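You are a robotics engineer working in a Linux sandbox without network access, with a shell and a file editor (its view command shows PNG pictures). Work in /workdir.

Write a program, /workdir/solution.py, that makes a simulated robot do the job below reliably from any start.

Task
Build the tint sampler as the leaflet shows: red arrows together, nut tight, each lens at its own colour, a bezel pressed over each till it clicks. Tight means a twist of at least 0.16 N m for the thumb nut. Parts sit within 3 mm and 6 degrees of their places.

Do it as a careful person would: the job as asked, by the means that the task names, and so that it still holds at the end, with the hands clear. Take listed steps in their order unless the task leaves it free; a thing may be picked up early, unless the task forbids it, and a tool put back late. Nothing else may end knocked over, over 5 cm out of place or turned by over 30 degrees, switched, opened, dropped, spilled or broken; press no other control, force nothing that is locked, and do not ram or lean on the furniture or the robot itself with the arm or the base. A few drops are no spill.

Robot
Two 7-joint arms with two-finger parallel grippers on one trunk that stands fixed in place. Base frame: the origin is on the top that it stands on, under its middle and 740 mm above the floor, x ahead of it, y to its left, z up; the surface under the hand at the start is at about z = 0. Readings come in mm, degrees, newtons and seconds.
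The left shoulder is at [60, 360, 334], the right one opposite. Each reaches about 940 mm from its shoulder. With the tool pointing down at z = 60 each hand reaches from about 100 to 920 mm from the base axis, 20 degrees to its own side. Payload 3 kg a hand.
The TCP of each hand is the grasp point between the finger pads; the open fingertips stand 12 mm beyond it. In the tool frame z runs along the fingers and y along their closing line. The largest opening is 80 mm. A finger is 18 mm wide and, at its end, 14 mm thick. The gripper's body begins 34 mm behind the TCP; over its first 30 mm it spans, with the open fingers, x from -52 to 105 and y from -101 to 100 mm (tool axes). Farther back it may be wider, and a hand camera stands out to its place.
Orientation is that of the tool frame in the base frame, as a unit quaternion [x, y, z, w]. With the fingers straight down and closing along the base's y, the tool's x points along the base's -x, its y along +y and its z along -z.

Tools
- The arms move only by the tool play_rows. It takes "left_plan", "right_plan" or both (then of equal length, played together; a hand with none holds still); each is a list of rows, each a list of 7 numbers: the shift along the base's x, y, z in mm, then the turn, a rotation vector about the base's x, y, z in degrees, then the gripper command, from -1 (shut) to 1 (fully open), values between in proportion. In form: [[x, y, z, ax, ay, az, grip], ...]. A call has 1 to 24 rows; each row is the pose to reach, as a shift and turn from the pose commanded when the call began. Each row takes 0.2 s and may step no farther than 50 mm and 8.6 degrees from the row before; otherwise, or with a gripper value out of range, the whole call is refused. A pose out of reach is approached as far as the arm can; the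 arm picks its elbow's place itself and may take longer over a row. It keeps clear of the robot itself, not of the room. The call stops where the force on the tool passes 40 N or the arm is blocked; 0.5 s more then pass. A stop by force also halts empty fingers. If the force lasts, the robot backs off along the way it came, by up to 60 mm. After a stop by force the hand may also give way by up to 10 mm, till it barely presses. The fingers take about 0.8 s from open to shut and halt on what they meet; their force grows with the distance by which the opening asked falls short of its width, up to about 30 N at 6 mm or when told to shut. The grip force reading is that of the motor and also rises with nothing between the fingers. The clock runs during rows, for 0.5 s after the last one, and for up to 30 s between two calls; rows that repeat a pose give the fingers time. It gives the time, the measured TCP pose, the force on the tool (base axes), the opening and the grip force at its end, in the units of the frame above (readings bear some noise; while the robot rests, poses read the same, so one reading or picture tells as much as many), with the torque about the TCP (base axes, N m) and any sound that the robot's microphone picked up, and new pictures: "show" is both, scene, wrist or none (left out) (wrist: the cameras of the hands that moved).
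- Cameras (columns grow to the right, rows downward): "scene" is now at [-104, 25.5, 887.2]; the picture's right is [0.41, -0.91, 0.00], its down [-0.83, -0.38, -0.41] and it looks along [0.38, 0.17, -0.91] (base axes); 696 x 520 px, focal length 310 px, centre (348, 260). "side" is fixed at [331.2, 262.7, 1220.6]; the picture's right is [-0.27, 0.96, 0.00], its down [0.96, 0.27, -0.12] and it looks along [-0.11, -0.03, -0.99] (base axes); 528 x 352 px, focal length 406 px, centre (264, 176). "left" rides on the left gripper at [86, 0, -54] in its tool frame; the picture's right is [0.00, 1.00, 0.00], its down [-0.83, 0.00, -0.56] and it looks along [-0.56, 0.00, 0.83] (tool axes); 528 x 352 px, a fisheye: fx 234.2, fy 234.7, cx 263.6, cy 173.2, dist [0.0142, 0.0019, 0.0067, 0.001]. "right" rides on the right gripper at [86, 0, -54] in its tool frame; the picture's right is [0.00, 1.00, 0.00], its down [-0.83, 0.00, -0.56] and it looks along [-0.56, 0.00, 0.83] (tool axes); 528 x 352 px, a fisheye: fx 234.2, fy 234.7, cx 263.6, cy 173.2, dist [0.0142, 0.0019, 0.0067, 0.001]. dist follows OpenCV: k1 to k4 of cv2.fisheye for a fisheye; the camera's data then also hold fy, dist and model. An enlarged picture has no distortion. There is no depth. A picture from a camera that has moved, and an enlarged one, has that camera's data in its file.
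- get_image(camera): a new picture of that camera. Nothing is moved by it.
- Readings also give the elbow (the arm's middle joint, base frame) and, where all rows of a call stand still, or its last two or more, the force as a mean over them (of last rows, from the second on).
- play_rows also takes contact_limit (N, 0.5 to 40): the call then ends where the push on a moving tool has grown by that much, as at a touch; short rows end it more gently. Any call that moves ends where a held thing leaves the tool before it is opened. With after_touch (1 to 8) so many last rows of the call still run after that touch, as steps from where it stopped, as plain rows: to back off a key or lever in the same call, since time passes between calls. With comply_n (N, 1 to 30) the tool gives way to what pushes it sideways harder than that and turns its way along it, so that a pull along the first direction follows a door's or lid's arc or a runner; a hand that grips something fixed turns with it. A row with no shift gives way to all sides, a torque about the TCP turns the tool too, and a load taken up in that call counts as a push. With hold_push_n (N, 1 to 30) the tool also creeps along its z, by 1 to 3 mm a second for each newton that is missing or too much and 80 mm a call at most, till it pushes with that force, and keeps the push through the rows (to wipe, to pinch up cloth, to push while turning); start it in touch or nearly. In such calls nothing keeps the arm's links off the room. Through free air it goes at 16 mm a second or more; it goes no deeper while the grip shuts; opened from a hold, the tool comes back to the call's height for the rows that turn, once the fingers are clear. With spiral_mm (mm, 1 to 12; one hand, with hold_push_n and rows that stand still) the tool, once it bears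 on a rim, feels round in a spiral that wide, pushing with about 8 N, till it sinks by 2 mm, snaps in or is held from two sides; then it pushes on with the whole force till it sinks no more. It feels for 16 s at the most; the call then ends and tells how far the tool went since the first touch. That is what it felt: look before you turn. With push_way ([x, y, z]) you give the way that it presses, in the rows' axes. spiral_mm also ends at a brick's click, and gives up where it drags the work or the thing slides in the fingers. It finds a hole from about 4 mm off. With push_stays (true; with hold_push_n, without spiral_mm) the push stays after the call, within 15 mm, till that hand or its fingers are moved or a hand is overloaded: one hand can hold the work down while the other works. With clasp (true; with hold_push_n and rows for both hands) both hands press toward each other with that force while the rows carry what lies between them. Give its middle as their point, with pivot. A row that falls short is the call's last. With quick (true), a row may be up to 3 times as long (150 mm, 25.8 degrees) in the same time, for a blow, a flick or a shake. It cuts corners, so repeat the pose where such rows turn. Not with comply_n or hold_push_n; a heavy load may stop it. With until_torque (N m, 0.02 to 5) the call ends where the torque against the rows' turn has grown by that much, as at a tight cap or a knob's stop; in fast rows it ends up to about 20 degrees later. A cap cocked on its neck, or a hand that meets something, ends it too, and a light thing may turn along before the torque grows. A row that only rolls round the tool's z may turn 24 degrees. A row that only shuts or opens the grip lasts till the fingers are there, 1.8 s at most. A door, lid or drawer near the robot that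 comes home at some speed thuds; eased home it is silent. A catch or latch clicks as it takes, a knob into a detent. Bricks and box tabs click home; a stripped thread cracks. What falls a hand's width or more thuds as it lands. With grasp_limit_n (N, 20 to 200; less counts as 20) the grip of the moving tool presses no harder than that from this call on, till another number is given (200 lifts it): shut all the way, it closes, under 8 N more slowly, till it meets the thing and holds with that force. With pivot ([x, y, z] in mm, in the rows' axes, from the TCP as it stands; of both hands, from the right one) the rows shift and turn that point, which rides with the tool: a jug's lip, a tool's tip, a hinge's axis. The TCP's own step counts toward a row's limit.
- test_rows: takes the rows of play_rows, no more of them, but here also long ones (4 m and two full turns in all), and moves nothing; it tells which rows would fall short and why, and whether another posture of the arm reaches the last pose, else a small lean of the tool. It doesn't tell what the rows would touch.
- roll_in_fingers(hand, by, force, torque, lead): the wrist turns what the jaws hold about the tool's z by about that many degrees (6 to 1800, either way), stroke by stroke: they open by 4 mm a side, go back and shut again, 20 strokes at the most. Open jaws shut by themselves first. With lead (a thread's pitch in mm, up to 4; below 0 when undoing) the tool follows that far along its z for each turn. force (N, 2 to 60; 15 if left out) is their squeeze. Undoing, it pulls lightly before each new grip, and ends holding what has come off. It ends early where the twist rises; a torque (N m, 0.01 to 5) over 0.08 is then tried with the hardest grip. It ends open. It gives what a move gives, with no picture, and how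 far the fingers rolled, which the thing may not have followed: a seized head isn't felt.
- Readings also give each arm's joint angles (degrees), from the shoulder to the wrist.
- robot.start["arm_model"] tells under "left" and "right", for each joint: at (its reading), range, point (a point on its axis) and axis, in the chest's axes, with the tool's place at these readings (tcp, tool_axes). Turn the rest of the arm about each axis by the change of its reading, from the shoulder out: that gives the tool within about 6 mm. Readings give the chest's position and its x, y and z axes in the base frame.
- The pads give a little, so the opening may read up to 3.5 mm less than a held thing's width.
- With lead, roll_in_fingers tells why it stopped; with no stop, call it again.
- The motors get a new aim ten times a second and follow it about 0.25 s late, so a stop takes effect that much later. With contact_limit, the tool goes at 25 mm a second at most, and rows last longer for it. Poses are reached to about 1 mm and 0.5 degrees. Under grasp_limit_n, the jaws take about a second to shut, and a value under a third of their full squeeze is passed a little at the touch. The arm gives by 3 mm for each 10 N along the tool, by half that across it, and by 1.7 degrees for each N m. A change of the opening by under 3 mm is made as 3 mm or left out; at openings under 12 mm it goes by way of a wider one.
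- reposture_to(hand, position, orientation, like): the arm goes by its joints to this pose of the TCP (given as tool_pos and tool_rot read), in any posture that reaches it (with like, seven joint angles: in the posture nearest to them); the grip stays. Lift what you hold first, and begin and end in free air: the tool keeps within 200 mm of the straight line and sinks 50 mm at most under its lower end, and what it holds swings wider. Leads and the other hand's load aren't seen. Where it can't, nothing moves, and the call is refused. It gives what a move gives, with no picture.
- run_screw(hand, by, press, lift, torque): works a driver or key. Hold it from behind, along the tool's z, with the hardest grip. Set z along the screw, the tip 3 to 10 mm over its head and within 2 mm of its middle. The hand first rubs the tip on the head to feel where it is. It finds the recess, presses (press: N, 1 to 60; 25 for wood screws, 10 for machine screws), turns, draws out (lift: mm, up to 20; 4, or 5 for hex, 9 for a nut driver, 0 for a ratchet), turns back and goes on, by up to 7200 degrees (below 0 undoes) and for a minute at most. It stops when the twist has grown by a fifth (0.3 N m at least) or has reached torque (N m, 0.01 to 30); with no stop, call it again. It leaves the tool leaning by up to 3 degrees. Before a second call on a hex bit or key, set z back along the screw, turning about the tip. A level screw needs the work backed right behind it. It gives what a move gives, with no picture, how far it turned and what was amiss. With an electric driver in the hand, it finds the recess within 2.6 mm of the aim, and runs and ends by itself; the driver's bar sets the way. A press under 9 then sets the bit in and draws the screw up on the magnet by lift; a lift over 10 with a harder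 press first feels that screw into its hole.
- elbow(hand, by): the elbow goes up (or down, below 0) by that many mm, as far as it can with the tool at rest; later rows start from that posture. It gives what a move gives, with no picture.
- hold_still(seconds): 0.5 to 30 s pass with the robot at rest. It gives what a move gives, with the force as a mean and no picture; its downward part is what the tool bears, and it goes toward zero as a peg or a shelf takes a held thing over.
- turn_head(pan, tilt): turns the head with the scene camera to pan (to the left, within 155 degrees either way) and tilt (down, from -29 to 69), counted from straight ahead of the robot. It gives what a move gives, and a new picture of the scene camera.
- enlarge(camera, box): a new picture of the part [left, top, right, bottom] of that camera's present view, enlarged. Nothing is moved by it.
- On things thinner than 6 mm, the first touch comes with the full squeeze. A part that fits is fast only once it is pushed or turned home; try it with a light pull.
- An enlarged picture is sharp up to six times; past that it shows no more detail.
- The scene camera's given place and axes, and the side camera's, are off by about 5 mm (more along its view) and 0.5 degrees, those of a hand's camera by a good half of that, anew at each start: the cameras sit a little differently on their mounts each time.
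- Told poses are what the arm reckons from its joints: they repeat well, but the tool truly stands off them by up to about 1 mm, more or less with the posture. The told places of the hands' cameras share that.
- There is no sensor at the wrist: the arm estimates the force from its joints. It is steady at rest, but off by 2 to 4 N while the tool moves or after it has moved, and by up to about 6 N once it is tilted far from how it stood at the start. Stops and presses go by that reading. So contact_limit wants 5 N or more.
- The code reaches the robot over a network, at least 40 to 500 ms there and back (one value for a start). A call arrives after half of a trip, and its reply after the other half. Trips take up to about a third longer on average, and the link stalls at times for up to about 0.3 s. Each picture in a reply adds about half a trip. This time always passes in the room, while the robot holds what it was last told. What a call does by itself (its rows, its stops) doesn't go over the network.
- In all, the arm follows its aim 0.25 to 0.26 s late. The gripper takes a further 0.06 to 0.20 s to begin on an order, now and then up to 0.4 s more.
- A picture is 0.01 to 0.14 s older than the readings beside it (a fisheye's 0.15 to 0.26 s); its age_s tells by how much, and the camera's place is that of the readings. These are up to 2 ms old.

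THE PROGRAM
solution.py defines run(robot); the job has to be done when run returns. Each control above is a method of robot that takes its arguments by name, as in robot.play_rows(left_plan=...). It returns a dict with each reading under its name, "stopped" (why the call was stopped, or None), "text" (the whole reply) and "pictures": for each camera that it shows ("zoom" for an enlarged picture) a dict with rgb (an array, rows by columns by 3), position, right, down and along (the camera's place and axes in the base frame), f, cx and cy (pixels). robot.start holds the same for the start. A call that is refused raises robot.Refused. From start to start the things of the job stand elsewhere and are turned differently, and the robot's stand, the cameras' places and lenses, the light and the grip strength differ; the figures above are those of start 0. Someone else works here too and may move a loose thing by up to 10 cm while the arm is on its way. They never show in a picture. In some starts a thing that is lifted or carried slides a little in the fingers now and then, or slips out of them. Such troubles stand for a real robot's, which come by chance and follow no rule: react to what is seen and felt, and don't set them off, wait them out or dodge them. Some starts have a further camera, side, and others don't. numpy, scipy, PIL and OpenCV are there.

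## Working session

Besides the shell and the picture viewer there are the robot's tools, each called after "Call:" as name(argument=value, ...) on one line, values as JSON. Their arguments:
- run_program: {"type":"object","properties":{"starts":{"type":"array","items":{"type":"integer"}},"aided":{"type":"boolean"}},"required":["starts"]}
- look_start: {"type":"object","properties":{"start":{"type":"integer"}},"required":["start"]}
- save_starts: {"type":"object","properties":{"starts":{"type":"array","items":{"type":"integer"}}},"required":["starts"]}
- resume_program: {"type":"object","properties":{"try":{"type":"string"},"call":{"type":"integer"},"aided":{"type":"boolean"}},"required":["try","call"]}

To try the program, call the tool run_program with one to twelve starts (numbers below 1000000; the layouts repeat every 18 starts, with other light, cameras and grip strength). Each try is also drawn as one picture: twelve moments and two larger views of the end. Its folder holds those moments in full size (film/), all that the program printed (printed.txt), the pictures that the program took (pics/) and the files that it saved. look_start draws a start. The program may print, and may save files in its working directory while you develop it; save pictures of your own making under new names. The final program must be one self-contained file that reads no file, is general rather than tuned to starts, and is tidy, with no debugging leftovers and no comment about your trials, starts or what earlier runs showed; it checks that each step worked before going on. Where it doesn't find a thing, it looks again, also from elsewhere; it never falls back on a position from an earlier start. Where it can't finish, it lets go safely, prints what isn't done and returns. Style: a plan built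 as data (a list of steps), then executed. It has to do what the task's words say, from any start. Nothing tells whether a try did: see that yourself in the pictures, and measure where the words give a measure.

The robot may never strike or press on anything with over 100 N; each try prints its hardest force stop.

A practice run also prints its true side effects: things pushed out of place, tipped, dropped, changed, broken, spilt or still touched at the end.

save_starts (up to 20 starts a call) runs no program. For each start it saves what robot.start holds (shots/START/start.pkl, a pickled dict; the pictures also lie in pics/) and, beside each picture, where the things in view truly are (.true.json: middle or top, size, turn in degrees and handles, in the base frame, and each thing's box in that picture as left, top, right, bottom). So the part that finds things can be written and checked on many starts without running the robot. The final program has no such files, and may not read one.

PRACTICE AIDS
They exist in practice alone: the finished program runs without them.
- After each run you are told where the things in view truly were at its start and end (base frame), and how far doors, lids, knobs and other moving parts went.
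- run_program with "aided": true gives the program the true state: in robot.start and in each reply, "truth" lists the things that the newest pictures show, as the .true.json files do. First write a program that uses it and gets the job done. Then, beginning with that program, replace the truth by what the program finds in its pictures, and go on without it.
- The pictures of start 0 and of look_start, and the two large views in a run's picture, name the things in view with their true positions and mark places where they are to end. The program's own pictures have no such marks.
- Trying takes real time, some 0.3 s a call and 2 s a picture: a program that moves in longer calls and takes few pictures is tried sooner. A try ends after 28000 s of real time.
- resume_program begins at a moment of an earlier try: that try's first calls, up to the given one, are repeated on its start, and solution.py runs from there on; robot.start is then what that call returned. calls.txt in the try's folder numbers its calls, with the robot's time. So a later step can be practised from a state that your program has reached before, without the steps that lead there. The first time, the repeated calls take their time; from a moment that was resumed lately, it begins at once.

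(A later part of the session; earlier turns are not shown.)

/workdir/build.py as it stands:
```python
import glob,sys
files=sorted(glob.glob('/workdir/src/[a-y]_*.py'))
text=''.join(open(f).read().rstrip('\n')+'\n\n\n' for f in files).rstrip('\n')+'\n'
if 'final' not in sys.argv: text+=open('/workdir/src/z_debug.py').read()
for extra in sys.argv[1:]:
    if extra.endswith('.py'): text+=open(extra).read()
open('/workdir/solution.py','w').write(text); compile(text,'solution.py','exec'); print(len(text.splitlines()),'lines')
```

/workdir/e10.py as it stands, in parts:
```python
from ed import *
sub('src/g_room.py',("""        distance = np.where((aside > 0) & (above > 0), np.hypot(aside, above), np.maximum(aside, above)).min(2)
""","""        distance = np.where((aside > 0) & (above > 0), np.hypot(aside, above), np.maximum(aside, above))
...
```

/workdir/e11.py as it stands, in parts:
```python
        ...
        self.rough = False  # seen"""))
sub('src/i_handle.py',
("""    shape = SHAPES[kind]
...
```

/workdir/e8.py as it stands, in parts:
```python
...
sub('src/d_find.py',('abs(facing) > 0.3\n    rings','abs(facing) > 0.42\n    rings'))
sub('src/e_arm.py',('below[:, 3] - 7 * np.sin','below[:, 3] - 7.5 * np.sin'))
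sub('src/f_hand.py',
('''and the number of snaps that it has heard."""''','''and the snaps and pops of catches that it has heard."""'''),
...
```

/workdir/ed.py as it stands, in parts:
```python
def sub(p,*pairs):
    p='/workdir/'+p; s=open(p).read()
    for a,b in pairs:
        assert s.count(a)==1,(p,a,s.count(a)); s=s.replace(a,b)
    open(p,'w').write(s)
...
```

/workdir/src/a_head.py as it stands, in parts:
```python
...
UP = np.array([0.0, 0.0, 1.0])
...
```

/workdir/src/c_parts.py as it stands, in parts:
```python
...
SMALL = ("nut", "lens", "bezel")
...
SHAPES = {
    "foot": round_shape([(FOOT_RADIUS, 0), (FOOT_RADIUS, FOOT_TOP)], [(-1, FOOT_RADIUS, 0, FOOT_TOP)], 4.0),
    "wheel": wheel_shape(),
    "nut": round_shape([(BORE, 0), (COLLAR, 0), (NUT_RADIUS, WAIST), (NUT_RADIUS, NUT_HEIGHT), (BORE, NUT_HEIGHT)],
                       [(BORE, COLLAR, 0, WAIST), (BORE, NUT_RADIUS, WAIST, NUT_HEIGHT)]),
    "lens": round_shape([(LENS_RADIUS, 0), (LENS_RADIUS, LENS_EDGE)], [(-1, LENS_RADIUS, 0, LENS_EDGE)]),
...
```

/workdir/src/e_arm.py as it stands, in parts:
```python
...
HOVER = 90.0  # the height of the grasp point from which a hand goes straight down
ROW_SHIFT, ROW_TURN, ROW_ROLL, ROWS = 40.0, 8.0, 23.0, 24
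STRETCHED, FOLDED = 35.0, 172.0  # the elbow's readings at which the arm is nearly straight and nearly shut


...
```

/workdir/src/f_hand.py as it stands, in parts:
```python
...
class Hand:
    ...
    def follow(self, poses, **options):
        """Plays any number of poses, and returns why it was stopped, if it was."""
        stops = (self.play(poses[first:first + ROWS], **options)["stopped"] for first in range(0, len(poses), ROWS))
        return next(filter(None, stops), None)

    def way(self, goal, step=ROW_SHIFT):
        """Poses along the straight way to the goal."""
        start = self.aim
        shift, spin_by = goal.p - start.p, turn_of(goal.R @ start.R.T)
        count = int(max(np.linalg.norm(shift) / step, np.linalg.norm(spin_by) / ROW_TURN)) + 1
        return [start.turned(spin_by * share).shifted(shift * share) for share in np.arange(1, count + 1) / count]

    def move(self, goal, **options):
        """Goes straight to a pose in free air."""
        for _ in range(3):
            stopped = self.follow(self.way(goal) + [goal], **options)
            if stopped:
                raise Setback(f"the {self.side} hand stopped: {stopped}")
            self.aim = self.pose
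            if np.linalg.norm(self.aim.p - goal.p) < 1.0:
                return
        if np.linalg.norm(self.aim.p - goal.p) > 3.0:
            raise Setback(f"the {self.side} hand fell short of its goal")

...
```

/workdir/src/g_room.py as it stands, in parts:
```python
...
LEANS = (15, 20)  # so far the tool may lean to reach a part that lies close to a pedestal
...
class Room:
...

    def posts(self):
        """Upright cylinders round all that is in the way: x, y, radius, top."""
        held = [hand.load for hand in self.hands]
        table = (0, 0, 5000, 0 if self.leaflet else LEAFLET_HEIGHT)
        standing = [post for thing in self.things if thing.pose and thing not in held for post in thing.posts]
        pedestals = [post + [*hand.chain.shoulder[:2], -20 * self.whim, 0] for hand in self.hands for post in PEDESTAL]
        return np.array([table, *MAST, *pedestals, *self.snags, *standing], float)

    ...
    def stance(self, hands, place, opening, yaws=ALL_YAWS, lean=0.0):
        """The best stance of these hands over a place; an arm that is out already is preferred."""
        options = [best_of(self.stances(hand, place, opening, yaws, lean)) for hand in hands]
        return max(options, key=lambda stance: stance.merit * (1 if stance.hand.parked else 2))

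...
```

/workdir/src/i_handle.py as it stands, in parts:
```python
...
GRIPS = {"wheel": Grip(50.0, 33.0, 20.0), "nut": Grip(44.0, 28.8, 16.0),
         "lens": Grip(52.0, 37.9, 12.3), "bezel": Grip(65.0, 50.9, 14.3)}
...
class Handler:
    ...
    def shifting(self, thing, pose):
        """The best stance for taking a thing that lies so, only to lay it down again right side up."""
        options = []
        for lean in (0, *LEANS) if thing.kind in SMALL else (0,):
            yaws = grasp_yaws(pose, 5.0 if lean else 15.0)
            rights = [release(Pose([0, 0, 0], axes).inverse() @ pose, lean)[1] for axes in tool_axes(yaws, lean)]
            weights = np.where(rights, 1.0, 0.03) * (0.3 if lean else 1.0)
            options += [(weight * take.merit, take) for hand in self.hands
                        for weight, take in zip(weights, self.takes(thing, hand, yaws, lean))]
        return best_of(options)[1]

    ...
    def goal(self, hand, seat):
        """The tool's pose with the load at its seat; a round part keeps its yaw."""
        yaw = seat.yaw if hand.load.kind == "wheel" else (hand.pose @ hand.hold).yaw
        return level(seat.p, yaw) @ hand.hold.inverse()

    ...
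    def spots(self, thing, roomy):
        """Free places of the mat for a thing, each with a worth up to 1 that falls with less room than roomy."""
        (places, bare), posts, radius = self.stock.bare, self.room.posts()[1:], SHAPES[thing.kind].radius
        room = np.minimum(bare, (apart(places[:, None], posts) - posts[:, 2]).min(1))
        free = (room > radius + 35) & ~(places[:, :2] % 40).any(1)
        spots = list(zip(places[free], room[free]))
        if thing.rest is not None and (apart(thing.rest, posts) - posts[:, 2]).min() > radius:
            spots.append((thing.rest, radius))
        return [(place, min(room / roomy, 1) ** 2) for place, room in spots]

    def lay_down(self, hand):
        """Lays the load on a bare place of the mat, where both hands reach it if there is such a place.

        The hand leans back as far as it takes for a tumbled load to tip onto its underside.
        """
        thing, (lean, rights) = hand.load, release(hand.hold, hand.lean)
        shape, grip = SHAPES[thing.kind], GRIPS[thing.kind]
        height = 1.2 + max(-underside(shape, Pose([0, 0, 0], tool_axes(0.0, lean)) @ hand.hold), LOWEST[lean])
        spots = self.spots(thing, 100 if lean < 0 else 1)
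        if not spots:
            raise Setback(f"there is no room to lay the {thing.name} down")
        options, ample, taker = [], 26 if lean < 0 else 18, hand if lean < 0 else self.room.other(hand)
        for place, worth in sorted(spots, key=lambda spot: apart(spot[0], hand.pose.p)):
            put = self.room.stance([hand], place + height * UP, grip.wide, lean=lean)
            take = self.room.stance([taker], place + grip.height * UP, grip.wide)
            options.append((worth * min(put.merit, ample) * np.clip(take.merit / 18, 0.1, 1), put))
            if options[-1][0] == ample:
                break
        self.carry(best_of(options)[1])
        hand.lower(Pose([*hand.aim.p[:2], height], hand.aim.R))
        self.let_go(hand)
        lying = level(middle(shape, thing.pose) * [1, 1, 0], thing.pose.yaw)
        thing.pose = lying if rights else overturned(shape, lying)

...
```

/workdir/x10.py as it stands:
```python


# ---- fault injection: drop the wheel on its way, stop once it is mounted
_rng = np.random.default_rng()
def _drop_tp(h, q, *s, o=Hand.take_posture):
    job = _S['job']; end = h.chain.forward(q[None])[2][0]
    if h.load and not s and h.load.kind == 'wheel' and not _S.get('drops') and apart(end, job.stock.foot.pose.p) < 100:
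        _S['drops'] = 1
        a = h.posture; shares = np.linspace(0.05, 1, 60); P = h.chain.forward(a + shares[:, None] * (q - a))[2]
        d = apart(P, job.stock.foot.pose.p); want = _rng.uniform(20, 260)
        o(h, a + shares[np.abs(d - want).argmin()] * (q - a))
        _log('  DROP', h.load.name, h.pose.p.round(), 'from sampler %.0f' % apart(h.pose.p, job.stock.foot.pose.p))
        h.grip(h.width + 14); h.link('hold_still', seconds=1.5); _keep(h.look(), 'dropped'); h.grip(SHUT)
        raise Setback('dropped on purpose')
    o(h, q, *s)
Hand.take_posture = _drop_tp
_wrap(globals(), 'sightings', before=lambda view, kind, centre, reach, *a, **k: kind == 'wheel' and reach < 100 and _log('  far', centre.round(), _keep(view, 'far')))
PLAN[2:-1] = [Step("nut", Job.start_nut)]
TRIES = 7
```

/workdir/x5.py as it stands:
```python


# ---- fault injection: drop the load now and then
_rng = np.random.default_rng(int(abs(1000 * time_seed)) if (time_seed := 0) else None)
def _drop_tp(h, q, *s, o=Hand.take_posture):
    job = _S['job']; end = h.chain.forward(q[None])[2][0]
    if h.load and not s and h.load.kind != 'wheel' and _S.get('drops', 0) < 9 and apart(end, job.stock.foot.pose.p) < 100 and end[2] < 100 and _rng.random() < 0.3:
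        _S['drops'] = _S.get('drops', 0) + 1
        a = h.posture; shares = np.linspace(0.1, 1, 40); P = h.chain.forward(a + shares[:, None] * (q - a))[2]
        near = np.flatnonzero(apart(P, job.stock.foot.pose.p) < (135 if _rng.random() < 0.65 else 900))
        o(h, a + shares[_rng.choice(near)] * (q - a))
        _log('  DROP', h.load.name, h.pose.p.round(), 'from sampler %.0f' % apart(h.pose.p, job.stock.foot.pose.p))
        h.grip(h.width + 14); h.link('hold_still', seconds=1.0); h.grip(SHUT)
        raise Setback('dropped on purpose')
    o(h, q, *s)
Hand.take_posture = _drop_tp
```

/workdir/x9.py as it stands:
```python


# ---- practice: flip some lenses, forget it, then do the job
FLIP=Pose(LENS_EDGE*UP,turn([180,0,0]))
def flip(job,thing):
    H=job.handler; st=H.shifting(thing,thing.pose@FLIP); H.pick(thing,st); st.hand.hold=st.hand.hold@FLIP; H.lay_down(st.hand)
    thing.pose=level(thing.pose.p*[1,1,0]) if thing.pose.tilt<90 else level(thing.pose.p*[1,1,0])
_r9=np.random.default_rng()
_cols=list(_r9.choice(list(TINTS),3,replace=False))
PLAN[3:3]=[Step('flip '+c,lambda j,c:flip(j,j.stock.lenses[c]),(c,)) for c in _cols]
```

```bash
cd /workdir; cat > e12.py <<'EOF'
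from ed import *
sub('src/e_arm.py',("ROW_SHIFT, ROW_TURN, ROW_ROLL, ROWS = 40.0, 8.0, 23.0, 24\n",
"ROW_SHIFT, ROW_TURN, ROW_ROLL, ROWS = 40.0, 8.0, 23.0, 24\nROW_DESCENT = 7.0  # slow enough for a stop by force to come in time\n"))
sub('src/f_hand.py',("""        for _ in range(3):
            stopped = self.follow(self.way(goal) + [goal], **options)
""","""        step = ROW_DESCENT if goal.p[2] < self.aim.p[2] - 5 else ROW_SHIFT
        for _ in range(3):
            stopped = self.follow(self.way(goal, step) + [goal], **options)
"""))
sub('src/g_room.py',('''    def posts(self):
        """Upright cylinders round all that is in the way: x, y, radius, top."""
        held = [hand.load for hand in self.hands]
''','''    def posts(self, but=None):
        """Upright cylinders round all that is in the way: x, y, radius, top."""
        held = [but, *(hand.load for hand in self.hands)]
'''))
sub('src/i_handle.py',("self.stock.bare, self.room.posts()[1:], SHAPES","self.stock.bare, self.room.posts(thing)[1:], SHAPES"),
('''        options = []
        for lean in (0, *LEANS) if thing.kind in SMALL else (0,):
''','''        options, hands = [], [hand for hand in self.hands if thing.kind in SMALL or self.has_spot(hand, thing)]
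        for lean in (0, *LEANS) if thing.kind in SMALL else (0,):
'''),
("options += [(weight * take.merit, take) for hand in self.hands\n","options += [(weight * take.merit, take) for hand in hands or self.hands\n"),
('''    def lay_down(self, hand):
''','''    def has_spot(self, hand, thing):
        wide, _, height = GRIPS[thing.kind]
        return any(self.room.stance([hand], place + height * UP, wide).merit > 0 for place, _ in self.spots(thing, 1))

    def lay_down(self, hand):
'''))
EOF
python e12.py; sed -i 's/^PLAN\[2:-1\] = .*/PLAN[2:-2] = [Step("nut", Job.start_nut)]/' x10.py; tail -3 x10.py; python build.py x10.py
```

```text
_wrap(globals(), 'sightings', before=lambda view, kind, centre, reach, *a, **k: kind == 'wheel' and reach < 100 and _log('  far', centre.round(), _keep(view, 'far')))
PLAN[2:-2] = [Step("nut", Job.start_nut)]
TRIES = 7
2045 lines
```

Call:
run_program(starts=[2,3,4,7,18,19,30,33])

```text
start 2: the program ran to its end; ended at 591 s after 224 calls; force stops 0; side effects: none; picture: runs/050_start2/film.png
truly, at the start (base frame, mm): sampler foot middle [340.0, 180.0, 29.0], turned -90.0 degrees; lens wheel middle [403.0, 507.0, 12.0], turned 179.0 degrees; tinted lens disc middle [300.0, -85.0, 23.0], turned -90.0 degrees; tinted lens disc middle [227.0, -151.0, 23.0], turned -88.0 degrees; tinted lens disc middle [301.0, -226.0, 23.0], turned -88.0 degrees; tinted lens disc middle [238.0, -11.0, 23.0], turned -113.0 degrees; tinted lens disc middle [227.0, -228.0, 23.0], turned -94.0 degrees; tinted lens disc middle [296.0, -158.0, 23.0], turned -81.0 degrees; tinted lens disc middle [230.0, -85.0, 23.0], turned -99.0 degrees; tinted lens disc middle [300.0, -15.0, 23.0], turned -90.0 degrees; thumb nut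 middle [455.0, 336.0, 8.0], turned -85.0 degrees; bezel ring middle [399.0, 6.0, 5.0], turned -5.0 degrees; bezel ring middle [129.0, 68.0, 5.0], turned -114.0 degrees; bezel ring middle [401.0, -324.0, 5.0], turned 94.0 degrees; bezel ring middle [399.0, -107.0, 5.0], turned 165.0 degrees; bezel ring middle [490.0, -15.0, 5.0], turned 155.0 degrees
truly, at the end (base frame, mm): sampler foot middle [340.0, 180.0, 29.0], turned -90.0 degrees; lens wheel middle [340.0, 180.0, 34.0], turned -91.0 degrees; tinted lens disc middle [300.0, -85.0, 23.0], turned -90.0 degrees; tinted lens disc middle [227.0, -151.0, 23.0], turned -88.0 degrees; tinted lens disc middle [301.0, -226.0, 23.0], turned -88.0 degrees; tinted lens disc middle [238.0, -11.0, 23.0], turned -113.0 degrees; tinted lens disc middle [227.0, -228.0, 23.0], turned -94.0 degrees; tinted lens disc middle [296.0, -158.0, 23.0], turned -81.0 degrees; tinted lens disc middle [230.0, -85.0, 23.0], turned -99.0 degrees; tinted lens disc middle [300.0, -15.0, 23.0], turned -90.0 degrees; thumb nut middle [340.0, 180.0, 60.0], turned -116.0 degrees; bezel ring middle [399.0, 6.0, 5.0], turned -5.0 degrees; bezel ring middle [129.0, 68.0, 5.0], turned -114.0 degrees; bezel ring middle [401.0, -324.0, 5.0], turned 94.0 degrees; bezel ring middle [399.0, -107.0, 5.0], turned 165.0 degrees; bezel ring middle [490.0, -15.0, 5.0], turned 155.0 degrees
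put the wheel on the foot, arrows together: dropped on purpose
nut: reposture_to was refused: it found no way there; nothing moved
The tint sampler is built.

start 3: the program ran to its end; ended at 357 s after 163 calls; force stops 0; side effects: none; picture: runs/050_start3/film.png
truly, at the start (base frame, mm): sampler foot middle [340.0, 180.0, 29.0], turned -90.0 degrees; lens wheel middle [262.0, 570.0, 12.0], turned 131.0 degrees; tinted lens disc middle [293.0, -88.0, 23.0], turned -94.0 degrees; tinted lens disc middle [230.0, -155.0, 23.0], turned -90.0 degrees; tinted lens disc middle [300.0, -225.0, 23.0], turned -90.0 degrees; tinted lens disc middle [236.0, -16.0, 23.0], turned -87.0 degrees; tinted lens disc middle [230.0, -225.0, 23.0], turned -90.0 degrees; tinted lens disc middle [308.0, -148.0, 23.0], turned -90.0 degrees; tinted lens disc middle [230.0, -85.0, 23.0], turned -90.0 degrees; tinted lens disc middle [294.0, -23.0, 23.0], turned -93.0 degrees; thumb nut middle [499.0, 397.0, 8.0], turned -46.0 degrees; bezel ring middle [385.0, -328.0, 5.0], turned 53.0 degrees; bezel ring middle [99.0, 175.0, 5.0], turned 147.0 degrees; bezel ring middle [490.0, -354.0, 5.0], turned -98.0 degrees; bezel ring middle [116.0, -160.0, 5.0], turned -95.0 degrees; bezel ring middle [416.0, -11.0, 5.0], turned 13.0 degrees
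truly, at the end (base frame, mm): sampler foot middle [340.0, 180.0, 29.0], turned -90.0 degrees; lens wheel middle [340.0, 180.0, 34.0], turned -90.0 degrees; tinted lens disc middle [293.0, -88.0, 23.0], turned -94.0 degrees; tinted lens disc middle [230.0, -155.0, 23.0], turned -90.0 degrees; tinted lens disc middle [300.0, -225.0, 23.0], turned -90.0 degrees; tinted lens disc middle [236.0, -16.0, 23.0], turned -87.0 degrees; tinted lens disc middle [230.0, -225.0, 23.0], turned -90.0 degrees; tinted lens disc middle [308.0, -148.0, 23.0], turned -90.0 degrees; tinted lens disc middle [230.0, -85.0, 23.0], turned -90.0 degrees; tinted lens disc middle [294.0, -23.0, 23.0], turned -93.0 degrees; thumb nut middle [340.0, 180.0, 60.0], turned 133.0 degrees; bezel ring middle [385.0, -328.0, 5.0], turned 53.0 degrees; bezel ring middle [99.0, 175.0, 5.0], turned 147.0 degrees; bezel ring middle [490.0, -354.0, 5.0], turned -98.0 degrees; bezel ring middle [116.0, -160.0, 5.0], turned -95.0 degrees; bezel ring middle [416.0, -11.0, 5.0], turned 13.0 degrees
put the wheel on the foot, arrows together: dropped on purpose
put the wheel on the foot, arrows together: reposture_to was refused: it found no way there; nothing moved
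The tint sampler is built.

start 4: the program ran to its end; ended at 501 s after 206 calls; force stops 0; side effects: none; picture: runs/050_start4/film.png
truly, at the start (base frame, mm): sampler foot middle [340.0, 180.0, 29.0], turned -90.0 degrees; lens wheel middle [263.0, 585.0, 12.0], turned -98.0 degrees; tinted lens disc middle [300.0, -85.0, 23.0], turned -90.0 degrees; tinted lens disc middle [227.0, -153.0, 23.0], turned -80.0 degrees; tinted lens disc middle [303.0, -230.0, 23.0], turned -97.0 degrees; tinted lens disc middle [236.0, -10.0, 23.0], turned -85.0 degrees; tinted lens disc middle [230.0, -225.0, 23.0], turned -90.0 degrees; tinted lens disc middle [305.0, -154.0, 23.0], turned -97.0 degrees; tinted lens disc middle [234.0, -91.0, 23.0], turned -92.0 degrees; tinted lens disc middle [296.0, -8.0, 23.0], turned -86.0 degrees; thumb nut middle [333.0, 392.0, 8.0], turned 131.0 degrees; bezel ring middle [355.0, -367.0, 5.0], turned 36.0 degrees; bezel ring middle [112.0, 82.0, 5.0], turned -118.0 degrees; bezel ring middle [658.0, -192.0, 5.0], turned -105.0 degrees; bezel ring middle [381.0, -235.0, 5.0], turned -115.0 degrees; bezel ring middle [394.0, -1.0, 5.0], turned 47.0 degrees
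truly, at the end (base frame, mm): sampler foot middle [340.0, 180.0, 29.0], turned -90.0 degrees; lens wheel middle [340.0, 180.0, 34.0], turned -90.0 degrees; tinted lens disc middle [300.0, -85.0, 23.0], turned -90.0 degrees; tinted lens disc middle [227.0, -153.0, 23.0], turned -80.0 degrees; tinted lens disc middle [303.0, -230.0, 23.0], turned -97.0 degrees; tinted lens disc middle [236.0, -10.0, 23.0], turned -85.0 degrees; tinted lens disc middle [230.0, -225.0, 23.0], turned -90.0 degrees; tinted lens disc middle [305.0, -154.0, 23.0], turned -97.0 degrees; tinted lens disc middle [234.0, -91.0, 23.0], turned -92.0 degrees; tinted lens disc middle [296.0, -8.0, 23.0], turned -86.0 degrees; thumb nut middle [340.0, 180.0, 60.0], turned -107.0 degrees; bezel ring middle [355.0, -367.0, 5.0], turned 36.0 degrees; bezel ring middle [112.0, 82.0, 5.0], turned -118.0 degrees; bezel ring middle [658.0, -192.0, 5.0], turned -105.0 degrees; bezel ring middle [381.0, -235.0, 5.0], turned -115.0 degrees; bezel ring middle [394.0, -1.0, 5.0], turned 47.0 degrees
put the wheel on the foot, arrows together: dropped on purpose
put the wheel on the foot, arrows together: the wheel is not where it was
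put the wheel on the foot, arrows together: reposture_to was refused: it found no way there; nothing moved
The tint sampler is built.

start 7: the program ran to its end; ended at 385 s after 158 calls; force stops 0; side effects: none; picture: runs/050_start7/film.png
truly, at the start (base frame, mm): sampler foot middle [393.0, 170.0, 29.0], turned 90.0 degrees; lens wheel middle [273.0, 562.0, 12.0], turned 17.0 degrees; tinted lens disc middle [295.0, -79.0, 23.0], turned -89.0 degrees; tinted lens disc middle [238.0, -149.0, 23.0], turned -86.0 degrees; tinted lens disc middle [300.0, -225.0, 23.0], turned -90.0 degrees; tinted lens disc middle [234.0, -10.0, 23.0], turned -95.0 degrees; tinted lens disc middle [234.0, -226.0, 23.0], turned -105.0 degrees; tinted lens disc middle [306.0, -152.0, 23.0], turned -92.0 degrees; tinted lens disc middle [223.0, -86.0, 23.0], turned -89.0 degrees; tinted lens disc middle [305.0, -14.0, 23.0], turned -88.0 degrees; thumb nut middle [489.0, 484.0, 8.0], turned 23.0 degrees; bezel ring middle [375.0, 0.0, 5.0], turned -90.0 degrees; bezel ring middle [195.0, 184.0, 5.0], turned 103.0 degrees; bezel ring middle [412.0, -90.0, 5.0], turned 119.0 degrees; bezel ring middle [94.0, -165.0, 5.0], turned 93.0 degrees; bezel ring middle [629.0, -211.0, 5.0], turned -156.0 degrees
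truly, at the end (base frame, mm): sampler foot middle [393.0, 170.0, 29.0], turned 90.0 degrees; lens wheel middle [393.0, 170.0, 34.0], turned 89.0 degrees; tinted lens disc middle [295.0, -79.0, 23.0], turned -89.0 degrees; tinted lens disc middle [238.0, -149.0, 23.0], turned -86.0 degrees; tinted lens disc middle [300.0, -225.0, 23.0], turned -90.0 degrees; tinted lens disc middle [234.0, -10.0, 23.0], turned -95.0 degrees; tinted lens disc middle [234.0, -226.0, 23.0], turned -105.0 degrees; tinted lens disc middle [306.0, -152.0, 23.0], turned -92.0 degrees; tinted lens disc middle [223.0, -86.0, 23.0], turned -89.0 degrees; tinted lens disc middle [305.0, -14.0, 23.0], turned -88.0 degrees; thumb nut middle [393.0, 170.0, 60.0], turned -110.0 degrees; bezel ring middle [375.0, 0.0, 5.0], turned -90.0 degrees; bezel ring middle [195.0, 184.0, 5.0], turned 103.0 degrees; bezel ring middle [412.0, -90.0, 5.0], turned 119.0 degrees; bezel ring middle [94.0, -165.0, 5.0], turned 93.0 degrees; bezel ring middle [629.0, -211.0, 5.0], turned -156.0 degrees
put the wheel on the foot, arrows together: dropped on purpose
The tint sampler is built.

start 18: the program ran to its end; ended at 476 s after 182 calls; force stops 0; side effects: none; picture: runs/050_start18/film.png
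truly, at the start (base frame, mm): sampler foot middle [290.0, 230.0, 29.0], turned -90.0 degrees; lens wheel middle [211.0, 591.0, 12.0], turned 141.0 degrees; tinted lens disc middle [246.0, -30.0, 23.0], turned -88.0 degrees; tinted lens disc middle [180.0, -105.0, 23.0], turned -90.0 degrees; tinted lens disc middle [253.0, -179.0, 23.0], turned -91.0 degrees; tinted lens disc middle [174.0, 32.0, 23.0], turned -85.0 degrees; tinted lens disc middle [180.0, -182.0, 23.0], turned -93.0 degrees; tinted lens disc middle [253.0, -105.0, 23.0], turned -90.0 degrees; tinted lens disc middle [185.0, -39.0, 23.0], turned -85.0 degrees; tinted lens disc middle [247.0, 43.0, 23.0], turned -94.0 degrees; thumb nut middle [442.0, 387.0, 8.0], turned 170.0 degrees; bezel ring middle [74.0, 219.0, 5.0], turned 114.0 degrees; bezel ring middle [424.0, -31.0, 5.0], turned -93.0 degrees; bezel ring middle [103.0, 67.0, 5.0], turned 49.0 degrees; bezel ring middle [399.0, -243.0, 5.0], turned 168.0 degrees; bezel ring middle [417.0, -120.0, 5.0], turned 24.0 degrees
truly, at the end (base frame, mm): sampler foot middle [290.0, 228.0, 29.0], turned -91.0 degrees; lens wheel middle [290.0, 228.0, 34.0], turned -91.0 degrees; tinted lens disc middle [246.0, -30.0, 23.0], turned -88.0 degrees; tinted lens disc middle [180.0, -105.0, 23.0], turned -90.0 degrees; tinted lens disc middle [253.0, -179.0, 23.0], turned -91.0 degrees; tinted lens disc middle [174.0, 32.0, 23.0], turned -85.0 degrees; tinted lens disc middle [180.0, -182.0, 23.0], turned -93.0 degrees; tinted lens disc middle [253.0, -105.0, 23.0], turned -90.0 degrees; tinted lens disc middle [185.0, -39.0, 23.0], turned -85.0 degrees; tinted lens disc middle [247.0, 43.0, 23.0], turned -94.0 degrees; thumb nut middle [290.0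, 228.0, 60.0], turned 91.0 degrees; bezel ring middle [74.0, 219.0, 5.0], turned 114.0 degrees; bezel ring middle [424.0, -31.0, 5.0], turned -93.0 degrees; bezel ring middle [103.0, 67.0, 5.0], turned 49.0 degrees; bezel ring middle [399.0, -243.0, 5.0], turned 168.0 degrees; bezel ring middle [417.0, -120.0, 5.0], turned 24.0 degrees
put the wheel on the foot, arrows together: dropped on purpose
put the wheel on the foot, arrows together: the left arm did not reach its posture: stopped (left hand): the held thing left the tool; the commanded pose is now the measured one
The tint sampler is built.

start 19: the program ran to its end; ended at 369 s after 129 calls; force stops 0; side effects: none; picture: runs/050_start19/film.png
truly, at the start (base frame, mm): sampler foot middle [383.0, 177.0, 29.0], turned -90.0 degrees; lens wheel middle [375.0, 586.0, 12.0], turned 61.0 degrees; tinted lens disc middle [300.0, -85.0, 23.0], turned -90.0 degrees; tinted lens disc middle [230.0, -155.0, 23.0], turned -90.0 degrees; tinted lens disc middle [300.0, -225.0, 23.0], turned -90.0 degrees; tinted lens disc middle [230.0, -15.0, 23.0], turned -90.0 degrees; tinted lens disc middle [228.0, -230.0, 23.0], turned -81.0 degrees; tinted lens disc middle [300.0, -155.0, 23.0], turned -90.0 degrees; tinted lens disc middle [237.0, -90.0, 23.0], turned -95.0 degrees; tinted lens disc middle [300.0, -15.0, 23.0], turned -90.0 degrees; thumb nut middle [423.0, 365.0, 8.0], turned -12.0 degrees; bezel ring middle [449.0, 6.0, 5.0], turned -89.0 degrees; bezel ring middle [168.0, 59.0, 5.0], turned -162.0 degrees; bezel ring middle [634.0, -235.0, 5.0], turned -143.0 degrees; bezel ring middle [93.0, -97.0, 5.0], turned -17.0 degrees; bezel ring middle [482.0, -117.0, 5.0],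 turned 136.0 degrees
truly, at the end (base frame, mm): sampler foot middle [383.0, 177.0, 29.0], turned -90.0 degrees; lens wheel middle [383.0, 177.0, 34.0], turned -89.0 degrees; tinted lens disc middle [300.0, -85.0, 23.0], turned -90.0 degrees; tinted lens disc middle [230.0, -155.0, 23.0], turned -90.0 degrees; tinted lens disc middle [300.0, -225.0, 23.0], turned -90.0 degrees; tinted lens disc middle [230.0, -15.0, 23.0], turned -90.0 degrees; tinted lens disc middle [228.0, -230.0, 23.0], turned -81.0 degrees; tinted lens disc middle [300.0, -155.0, 23.0], turned -90.0 degrees; tinted lens disc middle [237.0, -90.0, 23.0], turned -95.0 degrees; tinted lens disc middle [300.0, -15.0, 23.0], turned -90.0 degrees; thumb nut middle [383.0, 177.0, 60.0], turned -82.0 degrees; bezel ring middle [449.0, 6.0, 5.0], turned -89.0 degrees; bezel ring middle [168.0, 59.0, 5.0], turned -162.0 degrees; bezel ring middle [634.0, -235.0, 5.0], turned -143.0 degrees; bezel ring middle [93.0, -97.0, 5.0], turned -17.0 degrees; bezel ring middle [482.0, -117.0, 5.0], turned 136.0 degrees
put the wheel on the foot, arrows together: dropped on purpose
The tint sampler is built.

start 30: the program ran to its end; ended at 358 s after 145 calls; force stops 0; side effects: none; picture: runs/050_start30/film.png
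truly, at the start (base frame, mm): sampler foot middle [275.0, 165.0, 29.0], turned 179.0 degrees; lens wheel middle [326.0, 532.0, 12.0], turned -108.0 degrees; tinted lens disc middle [300.0, -85.0, 23.0], turned -90.0 degrees; tinted lens disc middle [230.0, -155.0, 23.0], turned -90.0 degrees; tinted lens disc middle [297.0, -230.0, 23.0], turned -82.0 degrees; tinted lens disc middle [230.0, -18.0, 23.0], turned -87.0 degrees; tinted lens disc middle [230.0, -225.0, 23.0], turned -90.0 degrees; tinted lens disc middle [300.0, -155.0, 23.0], turned -90.0 degrees; tinted lens disc middle [230.0, -85.0, 23.0], turned -90.0 degrees; tinted lens disc middle [303.0, -12.0, 23.0], turned -88.0 degrees; thumb nut middle [472.0, 300.0, 8.0], turned -116.0 degrees; bezel ring middle [467.0, -28.0, 5.0], turned -126.0 degrees; bezel ring middle [565.0, -147.0, 5.0], turned 142.0 degrees; bezel ring middle [463.0, -153.0, 5.0], turned 62.0 degrees; bezel ring middle [247.0, -325.0, 5.0], turned -6.0 degrees; bezel ring middle [457.0, 126.0, 5.0], turned -129.0 degrees
truly, at the end (base frame, mm): sampler foot middle [275.0, 165.0, 29.0], turned 179.0 degrees; lens wheel middle [275.0, 165.0, 34.0], turned 179.0 degrees; tinted lens disc middle [300.0, -85.0, 23.0], turned -90.0 degrees; tinted lens disc middle [230.0, -155.0, 23.0], turned -90.0 degrees; tinted lens disc middle [297.0, -230.0, 23.0], turned -82.0 degrees; tinted lens disc middle [230.0, -18.0, 23.0], turned -87.0 degrees; tinted lens disc middle [230.0, -225.0, 23.0], turned -90.0 degrees; tinted lens disc middle [300.0, -155.0, 23.0], turned -90.0 degrees; tinted lens disc middle [230.0, -85.0, 23.0], turned -90.0 degrees; tinted lens disc middle [303.0, -12.0, 23.0], turned -88.0 degrees; thumb nut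 middle [275.0, 165.0, 61.0], turned 156.0 degrees; bezel ring middle [467.0, -28.0, 5.0], turned -126.0 degrees; bezel ring middle [565.0, -147.0, 5.0], turned 142.0 degrees; bezel ring middle [463.0, -153.0, 5.0], turned 62.0 degrees; bezel ring middle [247.0, -325.0, 5.0], turned -6.0 degrees; bezel ring middle [457.0, 126.0, 5.0], turned -129.0 degrees
put the wheel on the foot, arrows together: dropped on purpose
The tint sampler is built.

start 33: the program ran to its end; ended at 573 s after 212 calls; force stops 0; side effects: none; picture: runs/050_start33/film.png
truly, at the start (base frame, mm): sampler foot middle [297.0, 261.0, 29.0], turned -93.0 degrees; lens wheel middle [353.0, 638.0, 12.0], turned 158.0 degrees; tinted lens disc middle [304.0, 17.0, 23.0], turned -85.0 degrees; tinted lens disc middle [233.0, -52.0, 23.0], turned -86.0 degrees; tinted lens disc middle [300.0, -125.0, 23.0], turned -90.0 degrees; tinted lens disc middle [230.0, 85.0, 23.0], turned -90.0 degrees; tinted lens disc middle [230.0, -125.0, 23.0], turned -90.0 degrees; tinted lens disc middle [293.0, -60.0, 23.0], turned -84.0 degrees; tinted lens disc middle [237.0, 10.0, 23.0], turned -98.0 degrees; tinted lens disc middle [297.0, 90.0, 23.0], turned -88.0 degrees; thumb nut middle [469.0, 359.0, 8.0], turned 132.0 degrees; bezel ring middle [417.0, 64.0, 5.0], turned -43.0 degrees; bezel ring middle [454.0, -207.0, 5.0], turned -151.0 degrees; bezel ring middle [314.0, -244.0, 5.0], turned -1.0 degrees; bezel ring middle [476.0, -45.0, 5.0], turned -166.0 degrees; bezel ring middle [592.0, -79.0, 5.0], turned -136.0 degrees
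truly, at the end (base frame, mm): sampler foot middle [297.0, 261.0, 29.0], turned -93.0 degrees; lens wheel middle [298.0, 260.0, 34.0], turned -93.0 degrees; tinted lens disc middle [304.0, 17.0, 23.0], turned -85.0 degrees; tinted lens disc middle [233.0, -52.0, 23.0], turned -86.0 degrees; tinted lens disc middle [300.0, -125.0, 23.0], turned -90.0 degrees; tinted lens disc middle [230.0, 85.0, 23.0], turned -90.0 degrees; tinted lens disc middle [230.0, -125.0, 23.0], turned -90.0 degrees; tinted lens disc middle [293.0, -60.0, 23.0], turned -84.0 degrees; tinted lens disc middle [237.0, 10.0, 23.0], turned -98.0 degrees; tinted lens disc middle [297.0, 90.0, 23.0], turned -88.0 degrees; thumb nut middle [297.0, 261.0, 60.0], turned 59.0 degrees; bezel ring middle [417.0, 64.0, 5.0], turned -43.0 degrees; bezel ring middle [454.0, -207.0, 5.0], turned -151.0 degrees; bezel ring middle [314.0, -244.0, 5.0], turned -1.0 degrees; bezel ring middle [476.0, -45.0, 5.0], turned -166.0 degrees; bezel ring middle [592.0, -79.0, 5.0], turned -136.0 degrees
put the wheel on the foot, arrows together: dropped on purpose
The tint sampler is built.
```

```bash
cd /workdir; rm -rf src_050; cp -r src src_050; sed -i 's/_S.get(.drops., 0) < 9/_S.get("drops", 0) < 6/' x5.py; sed -i 's/list(TINTS),3,/list(TINTS),2,/' x9.py; python build.py x5.py x9.py
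```

```text
2052 lines
```

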